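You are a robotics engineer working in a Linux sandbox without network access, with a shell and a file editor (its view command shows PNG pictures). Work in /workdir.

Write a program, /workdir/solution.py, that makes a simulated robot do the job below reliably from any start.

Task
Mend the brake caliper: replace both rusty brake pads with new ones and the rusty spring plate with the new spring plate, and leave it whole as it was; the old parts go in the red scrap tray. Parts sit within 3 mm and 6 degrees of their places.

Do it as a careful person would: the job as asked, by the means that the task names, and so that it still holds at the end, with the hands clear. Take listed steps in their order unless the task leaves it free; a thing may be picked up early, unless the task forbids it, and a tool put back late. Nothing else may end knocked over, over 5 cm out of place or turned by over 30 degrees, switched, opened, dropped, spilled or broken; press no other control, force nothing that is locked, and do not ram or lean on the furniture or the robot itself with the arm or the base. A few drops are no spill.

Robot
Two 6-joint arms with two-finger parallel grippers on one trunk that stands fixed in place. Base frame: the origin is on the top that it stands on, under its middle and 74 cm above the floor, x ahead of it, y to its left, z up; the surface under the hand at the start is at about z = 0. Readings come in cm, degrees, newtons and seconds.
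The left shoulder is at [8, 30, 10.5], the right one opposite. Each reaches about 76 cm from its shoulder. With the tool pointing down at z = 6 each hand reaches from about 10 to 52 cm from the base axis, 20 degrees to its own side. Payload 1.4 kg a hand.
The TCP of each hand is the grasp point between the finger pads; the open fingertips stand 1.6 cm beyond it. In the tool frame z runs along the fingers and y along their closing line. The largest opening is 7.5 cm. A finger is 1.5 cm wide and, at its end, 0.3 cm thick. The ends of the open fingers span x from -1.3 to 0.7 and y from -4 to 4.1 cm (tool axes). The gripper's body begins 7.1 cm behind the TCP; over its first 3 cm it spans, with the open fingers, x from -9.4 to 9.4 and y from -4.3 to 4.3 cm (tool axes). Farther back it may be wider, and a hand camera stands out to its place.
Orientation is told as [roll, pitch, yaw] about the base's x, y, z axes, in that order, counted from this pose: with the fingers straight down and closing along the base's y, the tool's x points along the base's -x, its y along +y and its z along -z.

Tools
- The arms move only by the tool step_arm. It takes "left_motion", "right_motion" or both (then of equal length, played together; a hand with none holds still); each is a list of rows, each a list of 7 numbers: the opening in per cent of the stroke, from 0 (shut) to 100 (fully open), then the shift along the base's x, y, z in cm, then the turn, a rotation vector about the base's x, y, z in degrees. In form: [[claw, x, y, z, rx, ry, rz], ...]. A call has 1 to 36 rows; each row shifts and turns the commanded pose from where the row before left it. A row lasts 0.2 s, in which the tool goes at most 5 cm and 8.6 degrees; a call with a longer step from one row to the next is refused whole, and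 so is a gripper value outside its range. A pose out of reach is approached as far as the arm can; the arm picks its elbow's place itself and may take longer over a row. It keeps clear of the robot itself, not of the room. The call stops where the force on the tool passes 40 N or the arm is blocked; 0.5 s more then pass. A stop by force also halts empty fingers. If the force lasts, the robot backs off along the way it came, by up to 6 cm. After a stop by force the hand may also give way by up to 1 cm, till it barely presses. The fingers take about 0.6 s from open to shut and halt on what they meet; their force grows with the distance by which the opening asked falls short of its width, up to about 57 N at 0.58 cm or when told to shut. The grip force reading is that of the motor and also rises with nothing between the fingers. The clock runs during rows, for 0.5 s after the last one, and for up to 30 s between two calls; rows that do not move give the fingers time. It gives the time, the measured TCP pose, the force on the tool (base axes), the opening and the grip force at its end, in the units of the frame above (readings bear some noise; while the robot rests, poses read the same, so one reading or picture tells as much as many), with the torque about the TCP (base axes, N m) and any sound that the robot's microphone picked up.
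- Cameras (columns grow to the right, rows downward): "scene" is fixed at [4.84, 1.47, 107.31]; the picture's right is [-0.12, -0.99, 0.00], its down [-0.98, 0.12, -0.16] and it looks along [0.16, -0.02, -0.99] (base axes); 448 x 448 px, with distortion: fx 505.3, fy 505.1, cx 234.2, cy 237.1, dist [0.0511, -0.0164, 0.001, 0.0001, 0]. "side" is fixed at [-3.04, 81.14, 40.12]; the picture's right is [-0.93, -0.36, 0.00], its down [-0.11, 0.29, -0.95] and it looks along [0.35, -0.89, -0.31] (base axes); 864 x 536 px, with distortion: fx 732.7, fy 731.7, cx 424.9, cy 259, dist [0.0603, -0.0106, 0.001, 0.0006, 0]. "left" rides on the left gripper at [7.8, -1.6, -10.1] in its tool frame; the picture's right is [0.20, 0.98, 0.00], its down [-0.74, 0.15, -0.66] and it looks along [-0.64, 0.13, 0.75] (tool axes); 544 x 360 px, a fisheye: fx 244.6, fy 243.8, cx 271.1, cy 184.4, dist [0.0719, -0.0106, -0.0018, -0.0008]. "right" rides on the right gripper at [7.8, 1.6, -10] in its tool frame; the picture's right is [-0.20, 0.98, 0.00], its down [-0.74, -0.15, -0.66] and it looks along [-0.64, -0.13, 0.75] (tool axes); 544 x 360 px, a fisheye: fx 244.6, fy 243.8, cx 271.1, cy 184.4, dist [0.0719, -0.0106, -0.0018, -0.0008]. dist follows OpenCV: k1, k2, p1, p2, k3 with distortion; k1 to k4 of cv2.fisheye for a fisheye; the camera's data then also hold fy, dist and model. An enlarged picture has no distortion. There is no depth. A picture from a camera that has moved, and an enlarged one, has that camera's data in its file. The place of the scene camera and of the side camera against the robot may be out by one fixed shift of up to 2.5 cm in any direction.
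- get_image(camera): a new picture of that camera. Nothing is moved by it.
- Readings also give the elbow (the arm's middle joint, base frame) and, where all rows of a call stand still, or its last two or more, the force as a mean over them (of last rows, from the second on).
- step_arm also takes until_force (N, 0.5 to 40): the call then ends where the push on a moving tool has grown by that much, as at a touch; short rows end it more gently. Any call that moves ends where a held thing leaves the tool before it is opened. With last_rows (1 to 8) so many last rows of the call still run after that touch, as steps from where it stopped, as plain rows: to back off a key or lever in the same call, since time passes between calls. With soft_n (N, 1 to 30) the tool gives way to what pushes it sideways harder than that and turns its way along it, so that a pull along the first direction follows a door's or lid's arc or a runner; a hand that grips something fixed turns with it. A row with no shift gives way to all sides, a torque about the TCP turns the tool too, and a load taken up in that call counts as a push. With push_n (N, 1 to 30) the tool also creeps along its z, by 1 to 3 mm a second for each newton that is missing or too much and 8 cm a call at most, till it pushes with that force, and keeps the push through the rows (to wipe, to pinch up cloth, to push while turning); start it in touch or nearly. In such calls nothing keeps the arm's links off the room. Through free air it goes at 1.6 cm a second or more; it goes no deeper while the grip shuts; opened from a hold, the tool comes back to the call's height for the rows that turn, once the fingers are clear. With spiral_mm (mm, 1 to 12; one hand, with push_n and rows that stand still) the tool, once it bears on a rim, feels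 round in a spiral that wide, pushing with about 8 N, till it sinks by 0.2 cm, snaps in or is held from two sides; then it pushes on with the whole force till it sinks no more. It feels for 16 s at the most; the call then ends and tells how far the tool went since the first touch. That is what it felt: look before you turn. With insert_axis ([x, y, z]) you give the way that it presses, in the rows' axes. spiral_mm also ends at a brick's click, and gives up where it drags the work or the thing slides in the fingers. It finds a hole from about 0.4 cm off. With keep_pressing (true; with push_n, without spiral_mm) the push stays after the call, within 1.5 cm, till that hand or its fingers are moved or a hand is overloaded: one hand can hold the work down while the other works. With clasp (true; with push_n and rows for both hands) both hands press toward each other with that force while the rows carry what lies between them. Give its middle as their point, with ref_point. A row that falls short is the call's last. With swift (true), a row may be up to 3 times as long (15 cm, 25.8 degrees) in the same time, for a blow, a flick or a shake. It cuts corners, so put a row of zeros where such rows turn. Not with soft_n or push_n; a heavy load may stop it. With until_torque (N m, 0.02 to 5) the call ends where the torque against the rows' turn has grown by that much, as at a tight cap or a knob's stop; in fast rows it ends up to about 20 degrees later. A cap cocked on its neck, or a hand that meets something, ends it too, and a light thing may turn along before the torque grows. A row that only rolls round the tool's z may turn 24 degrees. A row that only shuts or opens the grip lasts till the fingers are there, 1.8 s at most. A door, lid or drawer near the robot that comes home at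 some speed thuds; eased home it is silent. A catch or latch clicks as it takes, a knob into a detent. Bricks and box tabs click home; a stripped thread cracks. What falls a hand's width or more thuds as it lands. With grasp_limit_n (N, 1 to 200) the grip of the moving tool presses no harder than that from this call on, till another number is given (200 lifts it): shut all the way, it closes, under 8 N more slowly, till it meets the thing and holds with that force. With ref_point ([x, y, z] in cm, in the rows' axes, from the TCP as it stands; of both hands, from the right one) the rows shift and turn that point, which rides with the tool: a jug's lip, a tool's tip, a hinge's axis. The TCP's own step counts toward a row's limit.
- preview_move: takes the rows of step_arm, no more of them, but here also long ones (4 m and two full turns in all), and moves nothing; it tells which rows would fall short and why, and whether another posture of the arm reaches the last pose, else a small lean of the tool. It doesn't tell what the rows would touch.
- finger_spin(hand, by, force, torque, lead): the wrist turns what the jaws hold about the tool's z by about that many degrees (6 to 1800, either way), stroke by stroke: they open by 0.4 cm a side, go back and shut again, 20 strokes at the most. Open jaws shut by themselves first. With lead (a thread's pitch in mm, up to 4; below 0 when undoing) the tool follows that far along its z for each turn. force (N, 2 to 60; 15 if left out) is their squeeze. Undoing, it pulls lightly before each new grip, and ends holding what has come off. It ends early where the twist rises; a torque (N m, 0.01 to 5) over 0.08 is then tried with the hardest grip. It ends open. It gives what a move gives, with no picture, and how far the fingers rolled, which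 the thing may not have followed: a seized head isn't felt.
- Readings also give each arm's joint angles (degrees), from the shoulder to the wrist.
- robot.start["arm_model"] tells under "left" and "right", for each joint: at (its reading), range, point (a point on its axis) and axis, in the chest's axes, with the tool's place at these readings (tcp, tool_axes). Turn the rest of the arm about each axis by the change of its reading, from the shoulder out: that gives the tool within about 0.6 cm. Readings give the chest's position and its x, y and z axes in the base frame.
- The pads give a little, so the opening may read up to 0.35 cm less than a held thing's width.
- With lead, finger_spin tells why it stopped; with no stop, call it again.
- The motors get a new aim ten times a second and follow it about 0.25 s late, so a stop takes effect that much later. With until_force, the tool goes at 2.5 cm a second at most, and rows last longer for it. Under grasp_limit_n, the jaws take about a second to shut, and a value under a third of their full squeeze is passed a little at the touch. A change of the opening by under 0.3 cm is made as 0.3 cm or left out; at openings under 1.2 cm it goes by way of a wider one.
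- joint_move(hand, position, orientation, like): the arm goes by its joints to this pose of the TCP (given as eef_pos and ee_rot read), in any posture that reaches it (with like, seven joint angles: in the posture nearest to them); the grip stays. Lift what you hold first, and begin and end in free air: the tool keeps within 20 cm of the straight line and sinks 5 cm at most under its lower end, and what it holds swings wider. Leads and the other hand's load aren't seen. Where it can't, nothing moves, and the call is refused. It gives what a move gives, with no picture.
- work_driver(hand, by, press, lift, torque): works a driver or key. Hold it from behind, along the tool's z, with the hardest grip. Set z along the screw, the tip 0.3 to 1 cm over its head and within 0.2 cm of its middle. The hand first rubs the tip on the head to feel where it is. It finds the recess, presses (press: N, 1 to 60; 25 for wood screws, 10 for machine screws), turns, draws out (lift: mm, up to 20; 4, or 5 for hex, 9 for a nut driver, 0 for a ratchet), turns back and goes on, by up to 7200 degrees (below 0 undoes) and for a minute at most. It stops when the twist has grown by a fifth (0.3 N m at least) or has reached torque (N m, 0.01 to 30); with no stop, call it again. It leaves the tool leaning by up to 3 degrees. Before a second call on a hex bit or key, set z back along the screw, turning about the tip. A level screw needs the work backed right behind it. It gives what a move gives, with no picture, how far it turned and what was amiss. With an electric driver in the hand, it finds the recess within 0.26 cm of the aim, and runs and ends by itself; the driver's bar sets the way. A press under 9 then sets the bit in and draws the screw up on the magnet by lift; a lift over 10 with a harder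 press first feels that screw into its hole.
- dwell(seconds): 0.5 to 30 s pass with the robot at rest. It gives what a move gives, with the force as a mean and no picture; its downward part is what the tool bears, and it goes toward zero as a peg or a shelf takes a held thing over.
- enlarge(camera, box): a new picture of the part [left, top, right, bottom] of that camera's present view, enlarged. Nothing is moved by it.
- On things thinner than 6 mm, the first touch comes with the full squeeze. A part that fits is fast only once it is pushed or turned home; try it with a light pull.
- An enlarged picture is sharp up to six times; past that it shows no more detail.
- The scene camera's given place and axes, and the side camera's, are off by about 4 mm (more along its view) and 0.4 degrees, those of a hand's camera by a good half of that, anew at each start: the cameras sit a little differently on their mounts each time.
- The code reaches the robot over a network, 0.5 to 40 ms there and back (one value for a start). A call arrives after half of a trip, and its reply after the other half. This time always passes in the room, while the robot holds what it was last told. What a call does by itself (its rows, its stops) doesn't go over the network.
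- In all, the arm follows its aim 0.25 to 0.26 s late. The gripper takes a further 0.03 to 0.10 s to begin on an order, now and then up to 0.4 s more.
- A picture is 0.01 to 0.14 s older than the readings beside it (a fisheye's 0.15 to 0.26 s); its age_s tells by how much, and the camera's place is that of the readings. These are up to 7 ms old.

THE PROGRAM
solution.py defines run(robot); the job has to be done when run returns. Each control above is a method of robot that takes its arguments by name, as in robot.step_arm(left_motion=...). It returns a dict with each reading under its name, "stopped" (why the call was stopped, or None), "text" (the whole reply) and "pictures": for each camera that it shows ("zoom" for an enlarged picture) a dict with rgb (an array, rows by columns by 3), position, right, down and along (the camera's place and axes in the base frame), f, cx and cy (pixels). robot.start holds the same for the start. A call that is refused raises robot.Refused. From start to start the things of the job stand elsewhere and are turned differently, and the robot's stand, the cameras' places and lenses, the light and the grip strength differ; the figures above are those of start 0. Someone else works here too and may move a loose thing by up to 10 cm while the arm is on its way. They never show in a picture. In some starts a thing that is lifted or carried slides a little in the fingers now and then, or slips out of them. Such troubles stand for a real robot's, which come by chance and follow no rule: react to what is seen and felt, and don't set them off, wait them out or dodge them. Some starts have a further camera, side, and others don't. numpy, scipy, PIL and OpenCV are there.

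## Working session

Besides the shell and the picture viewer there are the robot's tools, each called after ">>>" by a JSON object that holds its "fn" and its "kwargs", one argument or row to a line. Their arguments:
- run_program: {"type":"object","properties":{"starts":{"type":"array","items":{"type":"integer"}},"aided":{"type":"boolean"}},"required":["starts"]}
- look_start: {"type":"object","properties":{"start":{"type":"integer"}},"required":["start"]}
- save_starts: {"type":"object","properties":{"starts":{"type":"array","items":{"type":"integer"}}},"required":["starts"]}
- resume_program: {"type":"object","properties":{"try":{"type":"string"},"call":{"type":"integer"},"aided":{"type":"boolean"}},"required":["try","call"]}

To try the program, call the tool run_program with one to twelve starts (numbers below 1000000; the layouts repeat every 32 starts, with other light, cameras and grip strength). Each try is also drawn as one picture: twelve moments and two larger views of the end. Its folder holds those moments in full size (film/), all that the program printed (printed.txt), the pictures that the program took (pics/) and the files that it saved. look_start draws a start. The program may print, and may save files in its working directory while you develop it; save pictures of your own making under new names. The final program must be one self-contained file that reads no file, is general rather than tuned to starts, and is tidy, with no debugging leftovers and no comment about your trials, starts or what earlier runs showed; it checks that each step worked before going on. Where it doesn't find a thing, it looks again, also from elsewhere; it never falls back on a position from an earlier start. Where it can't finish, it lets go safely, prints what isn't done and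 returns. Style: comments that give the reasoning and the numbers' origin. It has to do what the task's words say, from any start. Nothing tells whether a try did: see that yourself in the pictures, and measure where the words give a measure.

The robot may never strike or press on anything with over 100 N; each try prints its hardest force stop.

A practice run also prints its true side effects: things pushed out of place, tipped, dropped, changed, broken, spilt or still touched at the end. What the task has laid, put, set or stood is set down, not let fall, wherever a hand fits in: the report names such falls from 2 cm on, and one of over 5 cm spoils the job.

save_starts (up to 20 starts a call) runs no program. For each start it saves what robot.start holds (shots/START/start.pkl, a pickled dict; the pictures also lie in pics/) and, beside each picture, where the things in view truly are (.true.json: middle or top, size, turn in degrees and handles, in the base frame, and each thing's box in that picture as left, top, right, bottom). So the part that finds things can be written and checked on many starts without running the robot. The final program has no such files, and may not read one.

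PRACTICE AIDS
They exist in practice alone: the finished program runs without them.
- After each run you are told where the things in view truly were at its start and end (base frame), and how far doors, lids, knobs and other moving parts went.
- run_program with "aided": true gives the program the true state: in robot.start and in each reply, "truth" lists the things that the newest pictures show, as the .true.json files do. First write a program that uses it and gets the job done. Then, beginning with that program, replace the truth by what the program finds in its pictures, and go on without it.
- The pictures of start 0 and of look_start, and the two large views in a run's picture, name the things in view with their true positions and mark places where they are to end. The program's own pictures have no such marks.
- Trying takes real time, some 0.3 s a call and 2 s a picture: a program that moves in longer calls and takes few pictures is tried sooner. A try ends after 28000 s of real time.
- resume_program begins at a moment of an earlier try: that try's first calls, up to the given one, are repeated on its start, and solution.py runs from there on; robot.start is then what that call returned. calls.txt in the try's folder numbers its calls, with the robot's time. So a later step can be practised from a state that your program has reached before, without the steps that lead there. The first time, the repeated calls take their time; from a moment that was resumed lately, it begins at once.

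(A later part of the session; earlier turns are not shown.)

View /workdir/dev/m.png

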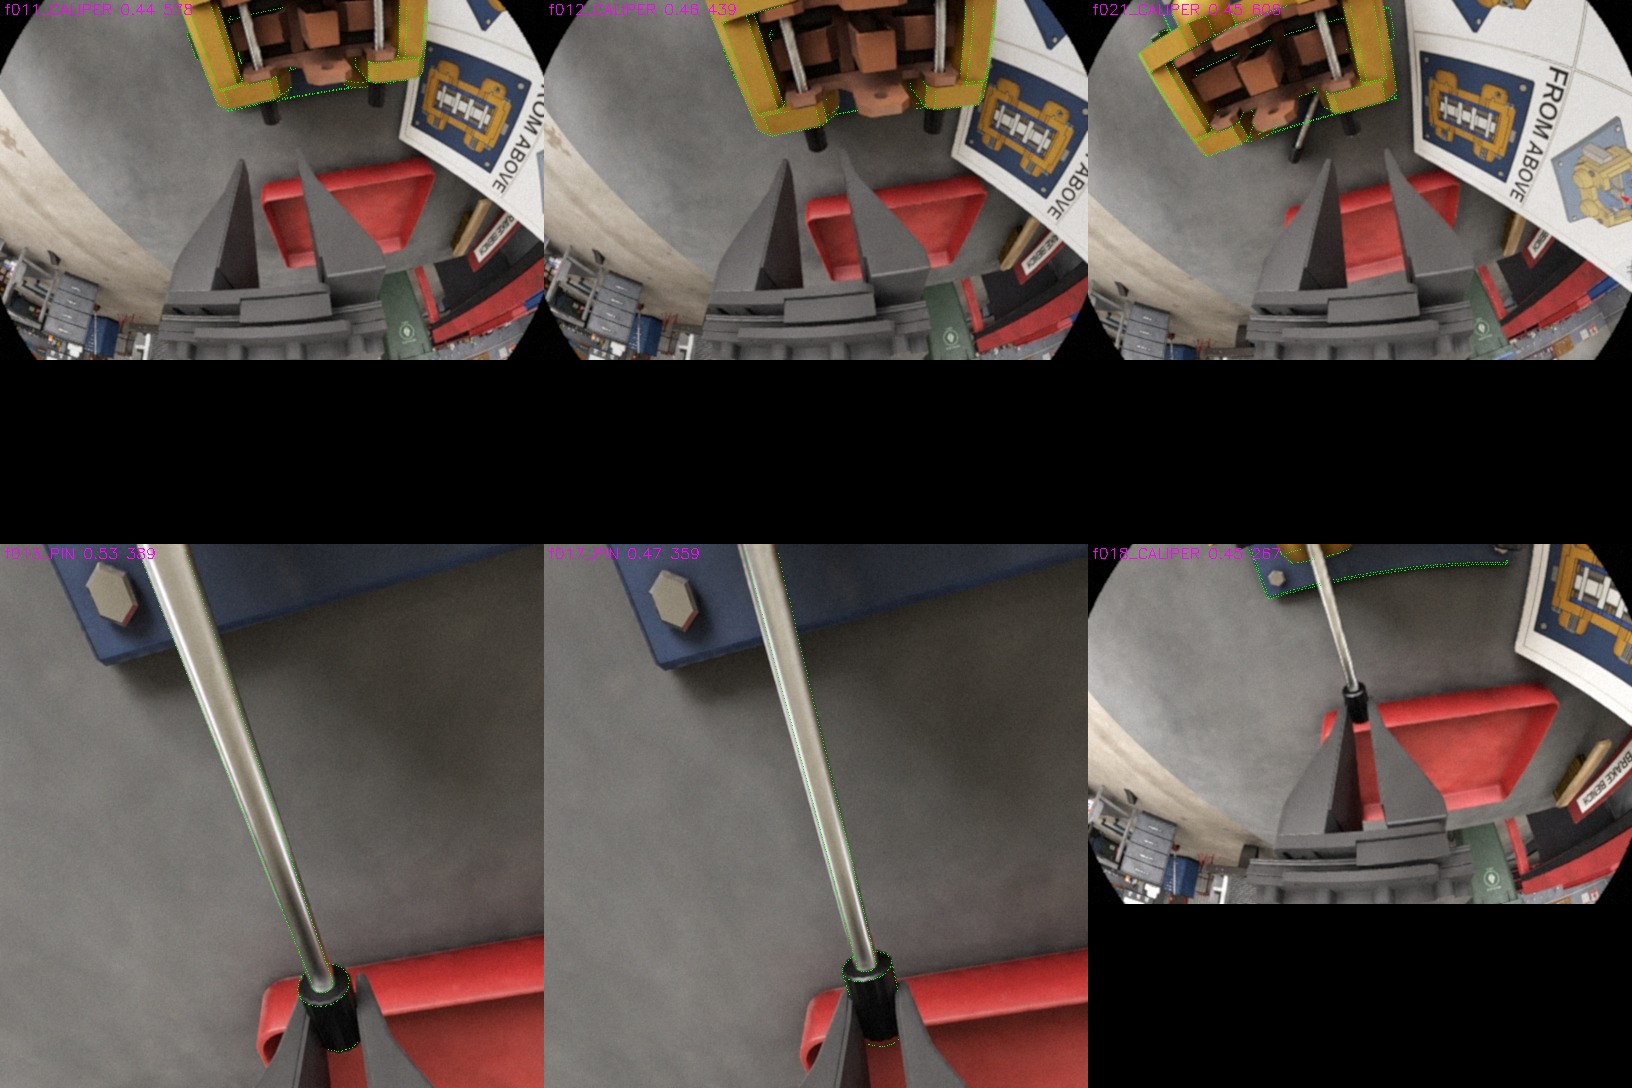

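```bash
cd /workdir && ls -la src dev && wc -l src/*.py dev/*.py
```

```text
dev:
total 10784
drwxr-xr-x 2 agent agent    4096 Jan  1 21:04 .
drwxr-xr-x 9 agent agent    4096 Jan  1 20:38 ..
-rw-r--r-- 1 agent agent    1752 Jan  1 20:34 cam.py
-rw-r--r-- 1 agent agent     550 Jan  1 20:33 cams.py
-rw-r--r-- 1 agent agent    1122 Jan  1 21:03 dbg.py
-rw-r--r-- 1 agent agent    1715 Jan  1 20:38 fit0.py
-rw-r--r-- 1 agent agent   41579 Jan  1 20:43 fit1.pkl
-rw-r--r-- 1 agent agent    1444 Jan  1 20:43 fit1.py
-rw-r--r-- 1 agent agent   21571 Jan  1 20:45 fit2.pkl
-rw-r--r-- 1 agent agent    2409 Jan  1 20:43 fit2.py
-rw-r--r-- 1 agent agent    1939 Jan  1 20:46 fit3.py
-rw-r--r-- 1 agent agent    1278 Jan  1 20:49 fit4.py
-rw-r--r-- 1 agent agent    2823 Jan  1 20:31 kin.py
-rw-r--r-- 1 agent agent     962 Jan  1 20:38 lib.py
-rw-r--r-- 1 agent agent     365 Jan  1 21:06 logger.py
-rw-r--r-- 1 agent agent 1556071 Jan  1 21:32 m.png
-rwxr-xr-x 1 agent agent      83 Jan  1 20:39 mk.sh
-rw-r--r-- 1 agent agent    3139 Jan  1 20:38 model0.py
-rw-r--r-- 1 agent agent     474 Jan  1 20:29 mont.py
-rw-r--r-- 1 agent agent    2456 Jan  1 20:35 pick.py
-rw-r--r-- 1 agent agent    1036 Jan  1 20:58 plot.py
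-rw-r--r-- 1 agent agent 4586321 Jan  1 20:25 scenes0.png
-rw-r--r-- 1 agent agent 4706165 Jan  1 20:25 scenes1.png
-rw-r--r-- 1 agent agent     594 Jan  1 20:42 t1.py
-rw-r--r-- 1 agent agent     824 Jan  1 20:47 t2.py
-rw-r--r-- 1 agent agent    1035 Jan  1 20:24 truths.py
-rw-r--r-- 1 agent agent    1136 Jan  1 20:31 x1.py
-rw-r--r-- 1 agent agent     973 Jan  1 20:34 x2.py
-rw-r--r-- 1 agent agent    2730 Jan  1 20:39 x3.py
-rw-r--r-- 1 agent agent     654 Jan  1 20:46 x4.py
-rw-r--r-- 1 agent agent     546 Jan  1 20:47 x5.py
-rw-r--r-- 1 agent agent    1446 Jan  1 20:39 x_base.py
-rw-r--r-- 1 agent agent    6633 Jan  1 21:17 x_pin.py
-rw-r--r-- 1 agent agent     666 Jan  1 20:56 x_steps.py

src:
total 64
drwxr-xr-x 2 agent agent 4096 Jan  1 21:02 .
drwxr-xr-x 9 agent agent 4096 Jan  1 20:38 ..
-rw-r--r-- 1 agent agent 1998 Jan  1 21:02 a_geom.py
-rw-r--r-- 1 agent agent 3821 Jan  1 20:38 b_cam.py
-rw-r--r-- 1 agent agent 4892 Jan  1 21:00 c_shape.py
-rw-r--r-- 1 agent agent 4859 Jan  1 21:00 d_parts.py
-rw-r--r-- 1 agent agent 8130 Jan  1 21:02 e_track.py
-rw-r--r-- 1 agent agent 3103 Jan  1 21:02 f_chain.py
-rw-r--r-- 1 agent agent 9177 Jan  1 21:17 g_arm.py
-rw-r--r-- 1 agent agent 6279 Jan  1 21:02 h_plan.py
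   91 src/a_geom.py
   85 src/b_cam.py
  101 src/c_shape.py
   91 src/d_parts.py
  141 src/e_track.py
   69 src/f_chain.py
  193 src/g_arm.py
  129 src/h_plan.py
   35 dev/cam.py
    9 dev/cams.py
   19 dev/dbg.py
   28 dev/fit0.py
   21 dev/fit1.py
   35 dev/fit2.py
   32 dev/fit3.py
   16 dev/fit4.py
   60 dev/kin.py
   17 dev/lib.py
    7 dev/logger.py
   40 dev/model0.py
   11 dev/mont.py
   36 dev/pick.py
   14 dev/plot.py
   11 dev/t1.py
   13 dev/t2.py
   10 dev/truths.py
   20 dev/x1.py
   16 dev/x2.py
   39 dev/x3.py
    9 dev/x4.py
   10 dev/x5.py
   27 dev/x_base.py
   94 dev/x_pin.py
   13 dev/x_steps.py
 1542 total
```

```bash
cd /workdir && cat src/a_geom.py src/b_cam.py src/c_shape.py src/d_parts.py
```

```text
import copy

import cv2
import numpy as np
from scipy.spatial import ConvexHull
from scipy.spatial.distance import cdist
from scipy.spatial.transform import Rotation


# ---------------------------------------------------------------------------
# Poses (4 x 4 matrices; cm and degrees)
# ---------------------------------------------------------------------------

DOWN = np.diag([-1.0, 1.0, -1.0])  # the tool's axes at roll = pitch = yaw = 0


def rot(v):
    """The matrix of a rotation vector."""
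    return cv2.Rodrigues(np.radians(np.asarray(v, float)))[0]


def rvec(R):
    """The rotation vector of a matrix."""
    return np.degrees(Rotation.from_matrix(R[:3, :3]).as_rotvec())


def pose(p=(0, 0, 0), R=None):
    T = np.eye(4)
    T[:3, 3] = p
    if R is not None:
        T[:3, :3] = R
    return T


def move(x=0.0, y=0.0, z=0.0):
    return pose((x, y, z))


def turn(x=0.0, y=0.0, z=0.0):
    return pose(R=rot((x, y, z)))


def flat(x, y, yaw, z=0.0):
    return pose((x, y, z), rot((0, 0, yaw)))


def inv(T):
    return pose(-T[:3, :3].T @ T[:3, 3], T[:3, :3].T)


def apply(T, P):
    return np.asarray(P, float) @ T[:3, :3].T + T[:3, 3]


def yaw_of(T):
    return np.degrees(np.arctan2(T[1, 0] - T[0, 1], T[0, 0] + T[1, 1]))


def norm(v):
    return float(np.linalg.norm(v))


def unit(v):
    v = np.asarray(v, float)
    return v / (np.linalg.norm(v, axis=-1, keepdims=True) + 1e-12)


def square(M):
    """The rotation nearest to a matrix of rounded axes."""
    u, _, v = np.linalg.svd(np.asarray(M, float))
    return u @ v


def gap(A, B):
    """Shift and turn (in the frame that both are given in) from pose A to pose B."""
    return np.r_[B[:3, 3] - A[:3, 3], rvec(B[:3, :3] @ A[:3, :3].T)]


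def nudge(T, d):
    """Pose T after the shift and turn d, the inverse of gap."""
    return pose(T[:3, 3] + d[:3], rot(d[3:]) @ T[:3, :3])


def twist(d):
    return pose(d[:3], rot(d[3:]))


def tilt_of(T):
    return np.degrees(np.arccos(np.clip(T[2, 2], -1, 1)))


# ---------------------------------------------------------------------------
# Pictures
# ---------------------------------------------------------------------------

class Picture:
    """A picture with its lens model; T is the camera's pose (x right, y down, z along)."""

    def __init__(self, data):
        self.rgb = np.ascontiguousarray(data["rgb"][..., :3])
        self.h, self.w = self.rgb.shape[:2]
        self.T = pose(data["position"], square(np.array([data["right"], data["down"], data["along"]]).T))
        self.f = np.array([data["f"], data.get("fy", data["f"])], float)
        self.c = np.array([data["cx"], data["cy"]], float)
        self.model = data.get("model")
        self.k = np.array(data.get("dist", [0] * 5), float)
        self._features = {}

    def _fisheye(self, t):
        t2, k = np.minimum(t * t, 2.5), self.k
        return 1 + t2 * (k[0] + t2 * (k[1] + t2 * (k[2] + t2 * k[3])))

    def pixels(self, X):
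        """Where points, given in the camera's frame, appear."""
        if self.model == "fisheye":
            r = np.hypot(X[..., 0], X[..., 1]) + 1e-9
            t = np.arctan2(r, X[..., 2])
            return X[..., :2] * (t * self._fisheye(t) / r)[..., None] * self.f + self.c
        u = X[..., :2] / np.maximum(X[..., 2:], 1e-3)
        if self.model:
            k, x, y = self.k, u[..., :1], u[..., 1:]
            r2 = np.minimum(x * x + y * y, 1.5)
            skew = np.concatenate([2 * k[2] * x * y + k[3] * (r2 + 2 * x * x),
                                   k[2] * (r2 + 2 * y * y) + 2 * k[3] * x * y], -1)
            u = u * (1 + r2 * (k[0] + r2 * (k[1] + r2 * k[4]))) + np.clip(skew, -0.02, 0.02)
        return u * self.f + self.c

    def project(self, P):
        return self.pixels(apply(inv(self.T), P))

    def rays(self, uv):
        """The unit directions, in the camera's frame, in which pixels look."""
        d = (np.asarray(uv, float) - self.c) / self.f
        if self.model == "fisheye":
            r = np.linalg.norm(d, axis=-1, keepdims=True) + 1e-9
            t = r
            for _ in range(7):
                t = r / self._fisheye(t)
            return np.concatenate([d / r * np.sin(t), np.cos(t)], -1)
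        u, one = d, np.ones_like(d[..., :1])
        for _ in range(5 if self.model else 0):
            u = u + d - (self.pixels(np.concatenate([u, one], -1)) - self.c) / self.f
        return unit(np.concatenate([u, one], -1))

    def on_level(self, uv, z):
        """Where the pixels' rays meet the level plane at height z."""
        d = self.rays(uv) @ self.T[:3, :3].T
        return self.T[:3, 3] + d * (z - self.T[2, 3]) / np.minimum(d[..., 2:], -1e-3)

    def inside(self, uv, border=3):
        ok = (uv[..., 0] > border) & (uv[..., 0] < self.w - 1 - border)
        ok &= (uv[..., 1] > border) & (uv[..., 1] < self.h - 1 - border)
        if self.model == "fisheye":  # the image circle ends just inside the picture's width
            ok &= np.linalg.norm(uv - self.c, axis=-1) < 0.48 * self.w
        return ok

    def features(self, blur):
        """Lightness, yellowness and redness; the last two hardly change with the light."""
        if blur not in self._features:
            rgb = cv2.GaussianBlur(self.rgb.astype(np.float32), (0, 0), blur)
            self._features[blur] = tint(rgb)
        return self._features[blur]


def tint(rgb):
    r, g, b = rgb[..., 0], rgb[..., 1], rgb[..., 2]
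    mean = (r + g + b) / 3 + 20  # the 20 keeps the grain of dark parts down
    return np.stack([np.log(mean), (0.5 * (r + g) - b) / mean, (r - g) / mean], -1).astype(np.float32)


def sample(image, uv):
    """Bilinear lookup at an array (n, m, 2) of pixels."""
    uv = np.asarray(uv, np.float32)
    return cv2.remap(image, uv[..., 0], uv[..., 1], cv2.INTER_LINEAR, borderMode=cv2.BORDER_REPLICATE)


# ---------------------------------------------------------------------------
# Shapes: unions of convex solids
# ---------------------------------------------------------------------------

# The materials and their typical colours; GREY is the bench and the robot.
GREY, YELLOW, NAVY, BLUE, RUST, BLACK, STEEL, WOOD, RED = range(9)
TINTS = tint(np.array([(120, 120, 120), (180, 130, 25), (50, 70, 115), (25, 85, 190), (125, 72, 52),
                       (30, 30, 30), (180, 180, 180), (205, 165, 110), (170, 45, 45)], np.float32))


class Shape:
    def __init__(self, solids):
        planes, first, ends, sides, material, corners = [], [], [], [], [], []
        for stuff, points in solids:
            hull = ConvexHull(points)
            eq = hull.equations
            same = (np.abs(eq[:, None] - eq[None]).max(-1) < 1e-5).argmax(1)
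            kept, face = np.unique(same, return_inverse=True)
            for i, simplex in enumerate(hull.simplices):
                for k, j in enumerate(hull.neighbors[i]):
                    if i < j and face[i] != face[j]:
                        ends.append(np.delete(simplex, k) + len(corners))
                        sides.append((face[i] + len(planes), face[j] + len(planes)))
            first.append(len(planes))
            planes.extend(eq[kept])
            material.extend([stuff] * len(kept))
            corners.extend(points)
        self.planes, self.first = np.array(planes, np.float32), np.array(first)
        self.ends, self.sides = np.array(ends, int).reshape(-1, 2), np.array(sides, int).reshape(-1, 2)
        self.material, self.corners = np.array(material), np.array(corners, float)
        self.solid = np.repeat(np.arange(len(first)), np.diff(np.r_[first, len(planes)]))
        self.low, self.high = self.corners.min(0), self.corners.max(0)
        self.middle = (self.low + self.high) / 2
        self.radius = np.linalg.norm(self.corners - self.middle, axis=1).max()

    def outline(self, spacing):
        """Points along all edges, one to a cube of that size; they stand for the shape in clearance tests."""
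        a, b = self.corners[self.ends[:, 0]], self.corners[self.ends[:, 1]]
        lines = [np.linspace(p, q, int(2 * norm(q - p) / spacing) + 2) for p, q in zip(a, b)]
        P = np.vstack([self.corners, *lines])
        return P[np.unique(np.floor(P / spacing), axis=0, return_index=True)[1]]

    def cast(self, origin, dirs):
        """Distance to the first hit (inf for none) and the plane hit, for rays in the shape's frame."""
        depth, plane = np.full(len(dirs), np.inf), np.zeros(len(dirs), int)
        to = self.middle - origin
        along = dirs @ to
        near = np.flatnonzero((to @ to - along ** 2 < self.radius ** 2) & (along > -self.radius))
        height = (self.planes[:, :3] @ origin + self.planes[:, 3]).astype(np.float32)
        for i in range(0, len(near), 2000):
            part = near[i:i + 2000]
            rate = self.planes[:, :3] @ dirs[part].T.astype(np.float32)
            rate[np.abs(rate) < 1e-7] = 1e-7
            t = -height[:, None] / rate
            into = np.where(rate < 0, t, -np.inf)
            enter = np.maximum.reduceat(into, self.first)
            leave = np.minimum.reduceat(np.where(rate > 0, t, np.inf), self.first)
            enter[(enter > leave) | (enter < 0)] = np.inf
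            solid = enter.argmin(0)
            depth[part] = enter.min(0)
            plane[part] = np.where(self.solid[:, None] == solid, into, -np.inf).argmax(0)
        return depth, plane

    def distance(self, P):
        """A lower bound of the points' distance from the shape; negative inside it."""
        height = self.planes[:, :3] @ P.T + self.planes[:, 3:]
        return np.maximum.reduceat(height, self.first).min(0)


def block(stuff, x, y, z):
    return [(stuff, np.array([(a, b, c) for a in x for b in y for c in z], float))]


def plate(stuff, x, profile):
    """A convex profile of (y, z) points, drawn out along x."""
    return [(stuff, np.array([(a, b, c) for a in x for b, c in profile], float))]


def bevelled(stuff, x, y, z, bevel):
    """A block with its upper edges cut off."""
    top = block(stuff, (x[0] + bevel, x[1] - bevel), (y[0] + bevel, y[1] - bevel), z[1:])[0][1]
    return [(stuff, np.vstack([block(stuff, x, y, (z[0], z[1] - bevel))[0][1], top]))]


def turned(stuff, rings, y, z, n=20):
    """A body of revolution about a line along x; rings are (x, radius)."""
    a = np.arange(n) * 2 * np.pi / n
    return [(stuff, np.vstack([np.c_[np.full(n, x), y + r * np.cos(a), z + r * np.sin(a)] for x, r in rings]))]


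def mirrored(solids, *axes):
    for axis in axes:
        flip = np.where(np.arange(3) == axis, -1, 1)
        solids = solids + [(stuff, points * flip) for stuff, points in solids]
    return solids


def placed(solids, T):
    return [(stuff, apply(T, points)) for stuff, points in solids]


# ---------------------------------------------------------------------------
# The things of the job. Their sizes were measured in close-up pictures.
# The caliper's frame has its origin on the bench under its middle, x along the
# pins toward their heads, y along the pads and z up.
# ---------------------------------------------------------------------------

WALL_IN, WALL_OUT, WALL_TOP = 2.63, 4.0, 9.4  # the two walls that carry the pins
WINDOW, BRIDGE_TOP = 5.08, 9.0                # the bridges join the walls at y = +-WINDOW
DISC_TOP = 6.6
PAD_HEIGHT, PAD_PLATE, PAD_TAB = 8.8, 0.5, 2.4
HANDLE_HEIGHT, HANDLE_WIDTH = 3.4, 1.6        # the block on the spring plate
SHAFT, HEAD, HEAD_RADIUS = 8.5, 2.2, 0.63     # a pin
TRAY_FLOOR, TRAY_RIM, TRAY_INSIDE = 0.4, 3.5, (10.2, 11.2)

# Where the parts sit in the caliper, and the new pads in their holder.
PAD_SEATS = [turn(z=a) @ move(2.57, 0, 2.8) for a in (0, 180)]
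SPRING_SEAT = move(z=7.2)
PIN_SEATS = [move(WALL_OUT, y, 8.48) for y in (-3.8, 3.8)]
HOLDER_SEATS = [turn(z=a) @ move(3.56, 0, 0.4) for a in (0, 180)]


def caliper_solids():
    x = (WALL_IN, WALL_OUT)
    quarter = plate(YELLOW, x, [(2.9, 1), (5.2, 1), (7.2, 4), (7.2, 8.4), (6.2, WALL_TOP), (3.3, WALL_TOP), (2.9, 9)])
    quarter += plate(YELLOW, x, [(1.8, 1), (2.9, 1), (2.9, 6.3), (1.8, 4.8)])
    quarter += turned(YELLOW, [(WALL_OUT, 2.0), (5.45, 2.0), (6.1, 1.6)], 3.9, 4.1)
    quarter += turned(BLACK, [(WALL_OUT, 0.68), (4.45, 0.68)], 6.3, 6.6, 6)
    quarter += block(YELLOW, (1.08, WALL_IN), (WINDOW, 6.4), (1, 6.8))
    bridge = plate(YELLOW, (-WALL_IN, WALL_IN), [(WINDOW, 6.8), (7.2, 6.8), (7.2, 8.4), (6.6, BRIDGE_TOP),
                                                 (WINDOW + 0.3, BRIDGE_TOP), (WINDOW, BRIDGE_TOP - 0.3)])
    return (bevelled(NAVY, (-8.5, 8.5), (-8.8, 8.8), (0, 1), 0.2) + mirrored(quarter, 0, 1) + mirrored(bridge, 1)
            + mirrored(block(YELLOW, x, (-1.8, 1.8), (1, 4.8)), 0) + block(BLACK, (-1, 1), (-8, 8), (1, DISC_TOP)))


def pad_solids(stuff):
    """The origin is at the foot of the plate's back; the lining faces -x."""
    x, top = (-PAD_PLATE, 0), PAD_HEIGHT
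    half = plate(stuff, x, [(1.2, 5.2), (1.8, 5.2), (1.2, 6)])
    half += plate(stuff, x, [(2.8, 5.2), (4.8, 5.2), (4.8, 6.2), (4.4, 6.6), (3.2, 6.6), (2.8, 6.2)])
    tab = plate(stuff, x, [(-1.2, 5.2), (1.2, 5.2), (1.2, top - 0.5), (0.7, top), (-0.7, top), (-1.2, top - 0.5)])
    return (block(stuff, x, (-5, 5), (0, 5.2)) + tab + mirrored(half, 1)
            + bevelled(BLACK, (-1.5, -PAD_PLATE), (-4.7, 4.7), (0, 4.4), 0.13))


def spring_solids(stuff):
    """The origin is under the handle; the wings, which the pins hold down, lie along y."""
    half = block(stuff, (-1.95, 1.95), (0.78, 1.6), (0, 0.14))
    half += plate(stuff, (-0.9, 0.9), [(1.6, 0), (1.46, 0.14), (2.0, 0.88), (2.05, 0.74)])
    half += block(stuff, (-0.9, 0.9), (2.0, 4.9), (0.74, 0.88))
    return block(stuff, (-0.9, 0.9), (-HANDLE_WIDTH / 2, HANDLE_WIDTH / 2), (0, HANDLE_HEIGHT)) + mirrored(half, 1)


def pin_solids():
    """The origin is on the axis where the head begins; the shaft points along -x."""
    return (turned(BLACK, [(0, HEAD_RADIUS), (HEAD, HEAD_RADIUS)], 0, 0)
            + turned(STEEL, [(0, 0.24), (0.45 - SHAFT, 0.24), (-SHAFT, 0.04)], 0, 0))


def holder_solids():
    y = (-5.6, 5.6)
    return (block(WOOD, (-5, 5), y, (0, 0.4)) + block(WOOD, (-1.95, 1.95), y, (0.4, 2.35))
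            + mirrored(block(WOOD, (3.7, 5), y, (0.4, 2.35)), 0))


def tray_solids():
    (a, b), z = TRAY_INSIDE, (0, TRAY_RIM)
    return (block(RED, (-a, a), (-b, b), (0, TRAY_FLOOR)) + mirrored(block(RED, (a, 11), (-12, 12), z), 0)
            + mirrored(block(RED, (-a, a), (b, 12), z), 1))


def finger_solids():
    """In the tool's frame, shut: a blade that flares away from the camera. Rows are z, x from, x to, thickness."""
    cuts = [(1.6, -0.45, 0.7, 0.25), (0.3, -1.55, 0.8, 0.5), (-3.8, -5, 1.15, 2.2), (-5.3, -9.2, 1.5, 2.3)]
    rings = [[(x, y, z) for x in (x0, x1) for y in (0, thick)] for z, x0, x1, thick in cuts]
    return [(GREY, np.array(a + b, float)) for a, b in zip(rings, rings[1:])]


def palm_solids():
    """The rest of the hand: rail, housing, motor and the camera on its bracket."""
    return (block(GREY, (-9.4, 1.9), (-5.5, 5.5), (-7.1, -5.2)) + block(GREY, (-9.4, 1.9), (-4.3, 4.3), (-10.1, -7.1))
            + block(GREY, (-8, -0.4), (-3.8, 3.8), (-19, -10.1)))


CALIPER, HOLDER, TRAY, PIN = map(Shape, (caliper_solids(), holder_solids(), tray_solids(), pin_solids()))
OLD_PAD, NEW_PAD = Shape(pad_solids(RUST)), Shape(pad_solids(BLUE))
OLD_SPRING, NEW_SPRING = Shape(spring_solids(RUST)), Shape(spring_solids(STEEL))
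FINGERS = [Shape(mirrored(finger_solids(), 1)[k:k + 3]) for k in (0, 3)]
PALM = Shape(palm_solids())
CAMERA = Shape(block(GREY, (0, 9.6), (-2.9, 2.9), (-13, -9.8)))
```

```bash
cd /workdir && cat src/e_track.py src/f_chain.py
```

```text
# ---------------------------------------------------------------------------
# Fitting shapes to pictures by their edges
# ---------------------------------------------------------------------------

def cast(things, dirs):
    """Depth, material and normal of what rays meet; things are (shape, pose in the camera's frame)."""
    depth, stuff, normal = np.full(len(dirs), np.inf), np.full(len(dirs), GREY), np.zeros((len(dirs), 3))
    for shape, T in things:
        d, plane = shape.cast(inv(T)[:3, 3], dirs @ T[:3, :3])
        hit = d < depth
        depth[hit], stuff[hit] = d[hit], shape.material[plane[hit]]
        normal[hit] = shape.planes[plane[hit], :3] @ T[:3, :3].T
    return depth, stuff, normal


class Edges:
    """Points along those edges of a shape that a picture should show."""

    def __init__(self, pic, shape, T, others=(), count=500):
        eye = inv(T)[:3, 3]
        facing = (shape.planes[:, :3] @ eye + shape.planes[:, 3] > 0)[shape.sides]
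        normals = shape.planes[shape.sides, :3]
        sharp = (normals[:, 0] * normals[:, 1]).sum(1) < 0.88
        ends = shape.ends[(facing[:, 0] != facing[:, 1]) | (facing.all(1) & sharp)]
        # Cut the edges finely, then thin the pieces in view out to an even spacing in the picture.
        a, b = shape.corners[ends[:, 0]], shape.corners[ends[:, 1]]
        length = np.linalg.norm(b - a, axis=1)
        away = max(norm(eye - shape.middle) - 0.5 * shape.radius, 6.0)
        pieces = np.ceil(length / max(3 * away / pic.f[0], 0.04)).astype(int)
        edge = np.repeat(np.arange(len(ends)), pieces)
        share = (np.arange(len(edge)) - np.repeat(np.cumsum(pieces) - pieces, pieces) + 0.5) / pieces[edge]
        step = (b - a)[edge]
        P = a[edge] + step * share[:, None]
        X = apply(T, P)
        uv = pic.pixels(X)
        tangent = pic.pixels(apply(T, P + step / pieces[edge, None])) - uv
        size = np.linalg.norm(tangent, axis=1) * (pic.inside(uv, 5) & (X[:, 2] > 1))
        spacing = max(size.sum() / (2.2 * count), 2.5)
        keep = np.flatnonzero(np.diff(np.floor(np.r_[0, np.cumsum(size)] / spacing)) > 0)
        P, X, uv, across = P[keep], X[keep], uv[keep], unit(tangent[keep, ::-1] * (1, -1))
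        # An edge shows where nothing hides it and the two sides of it differ.
        things, far = [(shape, T), *others], np.linalg.norm(X, axis=1)
        side = max(0.6, 0.02 * pic.f[0] / away)
        d0, s0, n0 = cast(things, pic.rays(uv - side * across))
        d1, s1, n1 = cast(things, pic.rays(uv + side * across))
        near = np.minimum(d0, d1)
        jump = np.maximum(d0, d1) > near + 0.5
        shows = (np.abs(near - far) < 0.1 + 5 * side * far / pic.f[0])
        shows &= jump | (s0 != s1) | ((n0 * n1).sum(1) < 0.88)
        self.P, self.uv, self.across = P[shows], uv[shows], across[shows]
        self.before, self.after = s0[shows], s1[shows]
        self.change = TINTS[self.after] - TINTS[self.before]
        self.spacing = spacing

    def strength(self, slope):
        """How well slopes (point, place, feature) across the edges suit the materials beside them."""
        hue = self.change[:, 1:]
        coloured = np.linalg.norm(hue, axis=1) > 0.25
        along = (slope[..., 1:] * unit(hue)[:, None].astype(np.float32)).sum(-1)
        light = np.abs(slope[..., 0])
        # Between colours, the hue must change the right way; elsewhere any change counts.
        by_hue = np.maximum(along + 0.25 * light, 0)
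        by_light = np.sqrt(light ** 2 + 0.3 * (slope[..., 1:] ** 2).sum(-1))
        return np.where(coloured[:, None], by_hue, 0.8 * by_light)

    def candidates(self, pic, reach, blur):
        """The offsets (pixels) and weights of the likely edges across each point."""
        step = max(0.5, blur / 2)
        at = np.arange(-np.ceil(reach / step) - 2, np.ceil(reach / step) + 3) * step
        line = self.uv[:, None] + at[None, :, None] * self.across[:, None]
        aside = (self.across[:, ::-1] * (1, -1) * min(0.33 * self.spacing, 3))[:, None]
        image = pic.features(blur)
        profile = sum(sample(image, line + k * aside) for k in (-1, 0, 1)) / 3
        s = self.strength((profile[:, 2:] - profile[:, :-2]) * (1.25 * (blur + 0.5) / step))
        left, mid, right = s[:, :-2], s[:, 1:-1], s[:, 2:]
        peak = (mid > left) & (mid >= right) & pic.inside(line[:, 2:-2], 1)
        offset = at[2:-2] + step * 0.5 * (left - right) / np.minimum(left - 2 * mid + right, -1e-9)
        weight = np.where(peak, mid ** 2 / (mid ** 2 + 0.12 ** 2), 0)
        best = np.argsort(-weight, axis=1)[:, :6]
        return np.take_along_axis(np.where(peak, offset, 0), best, 1), np.take_along_axis(weight, best, 1)

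    def rates(self, pic, T):
        """Pixels by which each edge goes across itself per unit of the six shifts and turns of pose T."""
        base = pic.pixels(apply(T, self.P))
        moved = [pic.pixels(apply(T @ twist(d), self.P)) - base for d in np.eye(6) * 0.01]
        return np.stack([(m * self.across).sum(1) for m in moved], 1) / 0.01

    def best_shift(self, pic, reach, blur):
        """The shift in the picture that lays the most edges on seen ones."""
        image, across = pic.features(blur), self.across.astype(np.float32)
        gx, gy = (cv2.Sobel(image, cv2.CV_32F, k, 1 - k) * (0.31 * (blur + 0.5)) for k in (1, 0))
        a = np.arange(-np.ceil(reach / blur), np.ceil(reach / blur) + 1) * blur
        shifts = np.stack(np.meshgrid(a, a), -1).reshape(-1, 2)
        uv = self.uv[:, None] + shifts
        s = self.strength(sample(gx, uv) * across[:, :1, None] + sample(gy, uv) * across[:, 1:, None]) ** 2
        score = (s / (s + 0.15 ** 2) * pic.inside(uv)).mean(0)
        return shifts[score.argmax()], score.max()


class Fit:
    """A shape's pose T, as fitted to a picture from a guess.

    slack: how far off (cm) the guess may be. prior: the doubt of the guess in the shape's own six
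    shifts and turns. others: (shape, pose) of what may hide it or lie behind it.
    score is the share of its edges that the picture shows; spread the covariance of the pose.
    """

    def __init__(self, pic, shape, guess, others, slack, prior):
        self.T, self.score, self.count, self.spread = guess, 0.0, 0, np.diag(np.square(prior))
        first = T = inv(pic.T) @ guess
        others = [(s, inv(pic.T) @ M) for s, M in others]
        scale = pic.f[0] / norm(apply(T, shape.middle))
        finest = max(1.0, 0.025 * scale)  # the models are true to about 0.025 cm
        width, stiffness = max(0.5 * slack * scale, finest), np.linalg.inv(self.spread)
        if width > 4 * finest:
            edges, blur = Edges(pic, shape, T, others, 300), max(1.5, width / 8)
            if len(edges.P) < 12:
                return
            shift, _ = edges.best_shift(pic, 2 * width, blur)
            middle = edges.P.mean(0)
            rate = (pic.pixels(apply(T, middle + 0.01 * np.eye(3))) - pic.pixels(apply(T, middle))).T / 0.01
            gain = self.spread[:3, :3] @ rate.T
            T = T @ pose(gain @ np.linalg.solve(rate @ gain + np.eye(2), shift))
            width = max(3 * blur, 2 * finest)
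        for w in np.geomspace(width, finest, 2 + int(2 * np.log(width / finest))):
            edges = Edges(pic, shape, T, others, 800)
            if len(edges.P) < 12:
                return
            offset, weight = edges.candidates(pic, 2.5 * w, round(max(0.7, w / 3), 1))
            J, x, strayed = edges.rates(pic, T), np.zeros(6), gap(np.eye(4), inv(first) @ T)
            for k in range(6):
                like = weight * np.exp(-0.5 * ((offset - (J @ x)[:, None]) / (w * (1 - 0.07 * k))) ** 2)
                total = like.sum(1)
                seen = (like * offset).sum(1) / (total + 1e-9)
                belief = total / (total + 0.15) / (10 * w * w)  # some ten neighbours err together
                H = J.T @ (J * belief[:, None]) + stiffness
                x = np.linalg.solve(H, J.T @ (belief * seen) - stiffness @ strayed)
            T = T @ twist(x)
        self.T, self.score, self.count, self.spread = pic.T @ T, like.max(1).mean(), len(J), np.linalg.inv(H)


# ---------------------------------------------------------------------------
# An arm's geometry
# ---------------------------------------------------------------------------

JOINTS = [0, 1, 3, 4, 5, 6]  # the third of the seven readings is no joint


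def read_pose(reply, side):
    R = Rotation.from_euler("xyz", reply[side + "_ee_rot"], degrees=True).as_matrix()
    return pose(reply[side + "_eef_pos"], R @ DOWN)


def tool(p, yaw, lean=0.0, roll=0.0):
    """A tool pose: the hand camera looks along 'yaw', and the fingers lean that way."""
    return pose(p, rot((0, 0, yaw)) @ rot((0, -lean, 0)) @ rot((roll, 0, 0)) @ DOWN)


class Chain:
    def __init__(self, start, side):
        model, chest = start["arm_model"][side], pose(start["chest position"], square(np.array(start["chest axes"]).T))
        self.home = np.array(model["at"])[JOINTS]
        self.low, self.high = np.array(model["range"])[JOINTS].T
        self.points = apply(chest, np.array(model["point"])[JOINTS])
        self.axes = unit(np.array(model["axis"])[JOINTS]) @ chest[:3, :3].T
        self.rest = chest @ pose(model["tcp"], square(np.array(model["tool_axes"]).T))
        self.base = self.points[0]

    def mounted(self, M, zero):
        """The same arm on a mount that is off by M, with joints that read less than they are by 'zero'."""
        other = copy.copy(self)
        other.points, other.axes, other.rest = apply(M, self.points), self.axes @ M[:3, :3].T, M @ self.rest
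        other.low, other.high = self.low + zero, self.high + zero
        return other

    def walk(self, q):
        """The tool's pose, and each joint's point and axis, at joint angles q."""
        R, p, points, axes = np.eye(3), np.zeros(3), [], []
        for point, axis, angle in zip(self.points, self.axes, q - self.home):
            points.append(R @ point + p)
            axes.append(R @ axis)
            R = R @ rot(axis * angle)
            p = points[-1] - R @ point
        return pose(p, R) @ self.rest, np.array(points), np.array(axes)

    def forward(self, q):
        return self.walk(q)[0]

    def margin(self, q):
        return np.minimum(q - self.low, self.high - q).min()

    def solve(self, T, q=None):
        """Joint angles for pose T, and their least distance from a limit (very low if out of reach)."""
        if q is None:
            q = self.home.copy()
            to, was = T[:3, 3] - 24 * T[:3, 2] - self.base, self.rest[:3, 3] - self.base
            q[0] += np.degrees(np.arctan2(to[1], to[0]) - np.arctan2(was[1], was[0])) * self.axes[0, 2]
        q = np.array(q, float)
        for _ in range(30):
            F, points, axes = self.walk(q)
            d = gap(F, T)
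            miss = np.r_[d[:3], 20 * np.radians(d[3:])]  # a radian counts as the hand's length
            if norm(miss) < 0.005:
                return q, self.margin(q)
            J = np.vstack([np.cross(axes, F[:3, 3] - points).T, 20 * axes.T])
            step = np.degrees(np.linalg.solve(J.T @ J + 0.3 * np.eye(6), J.T @ miss))
            q += step * min(1, 30 / np.abs(step).max())
        return q, -90.0
```

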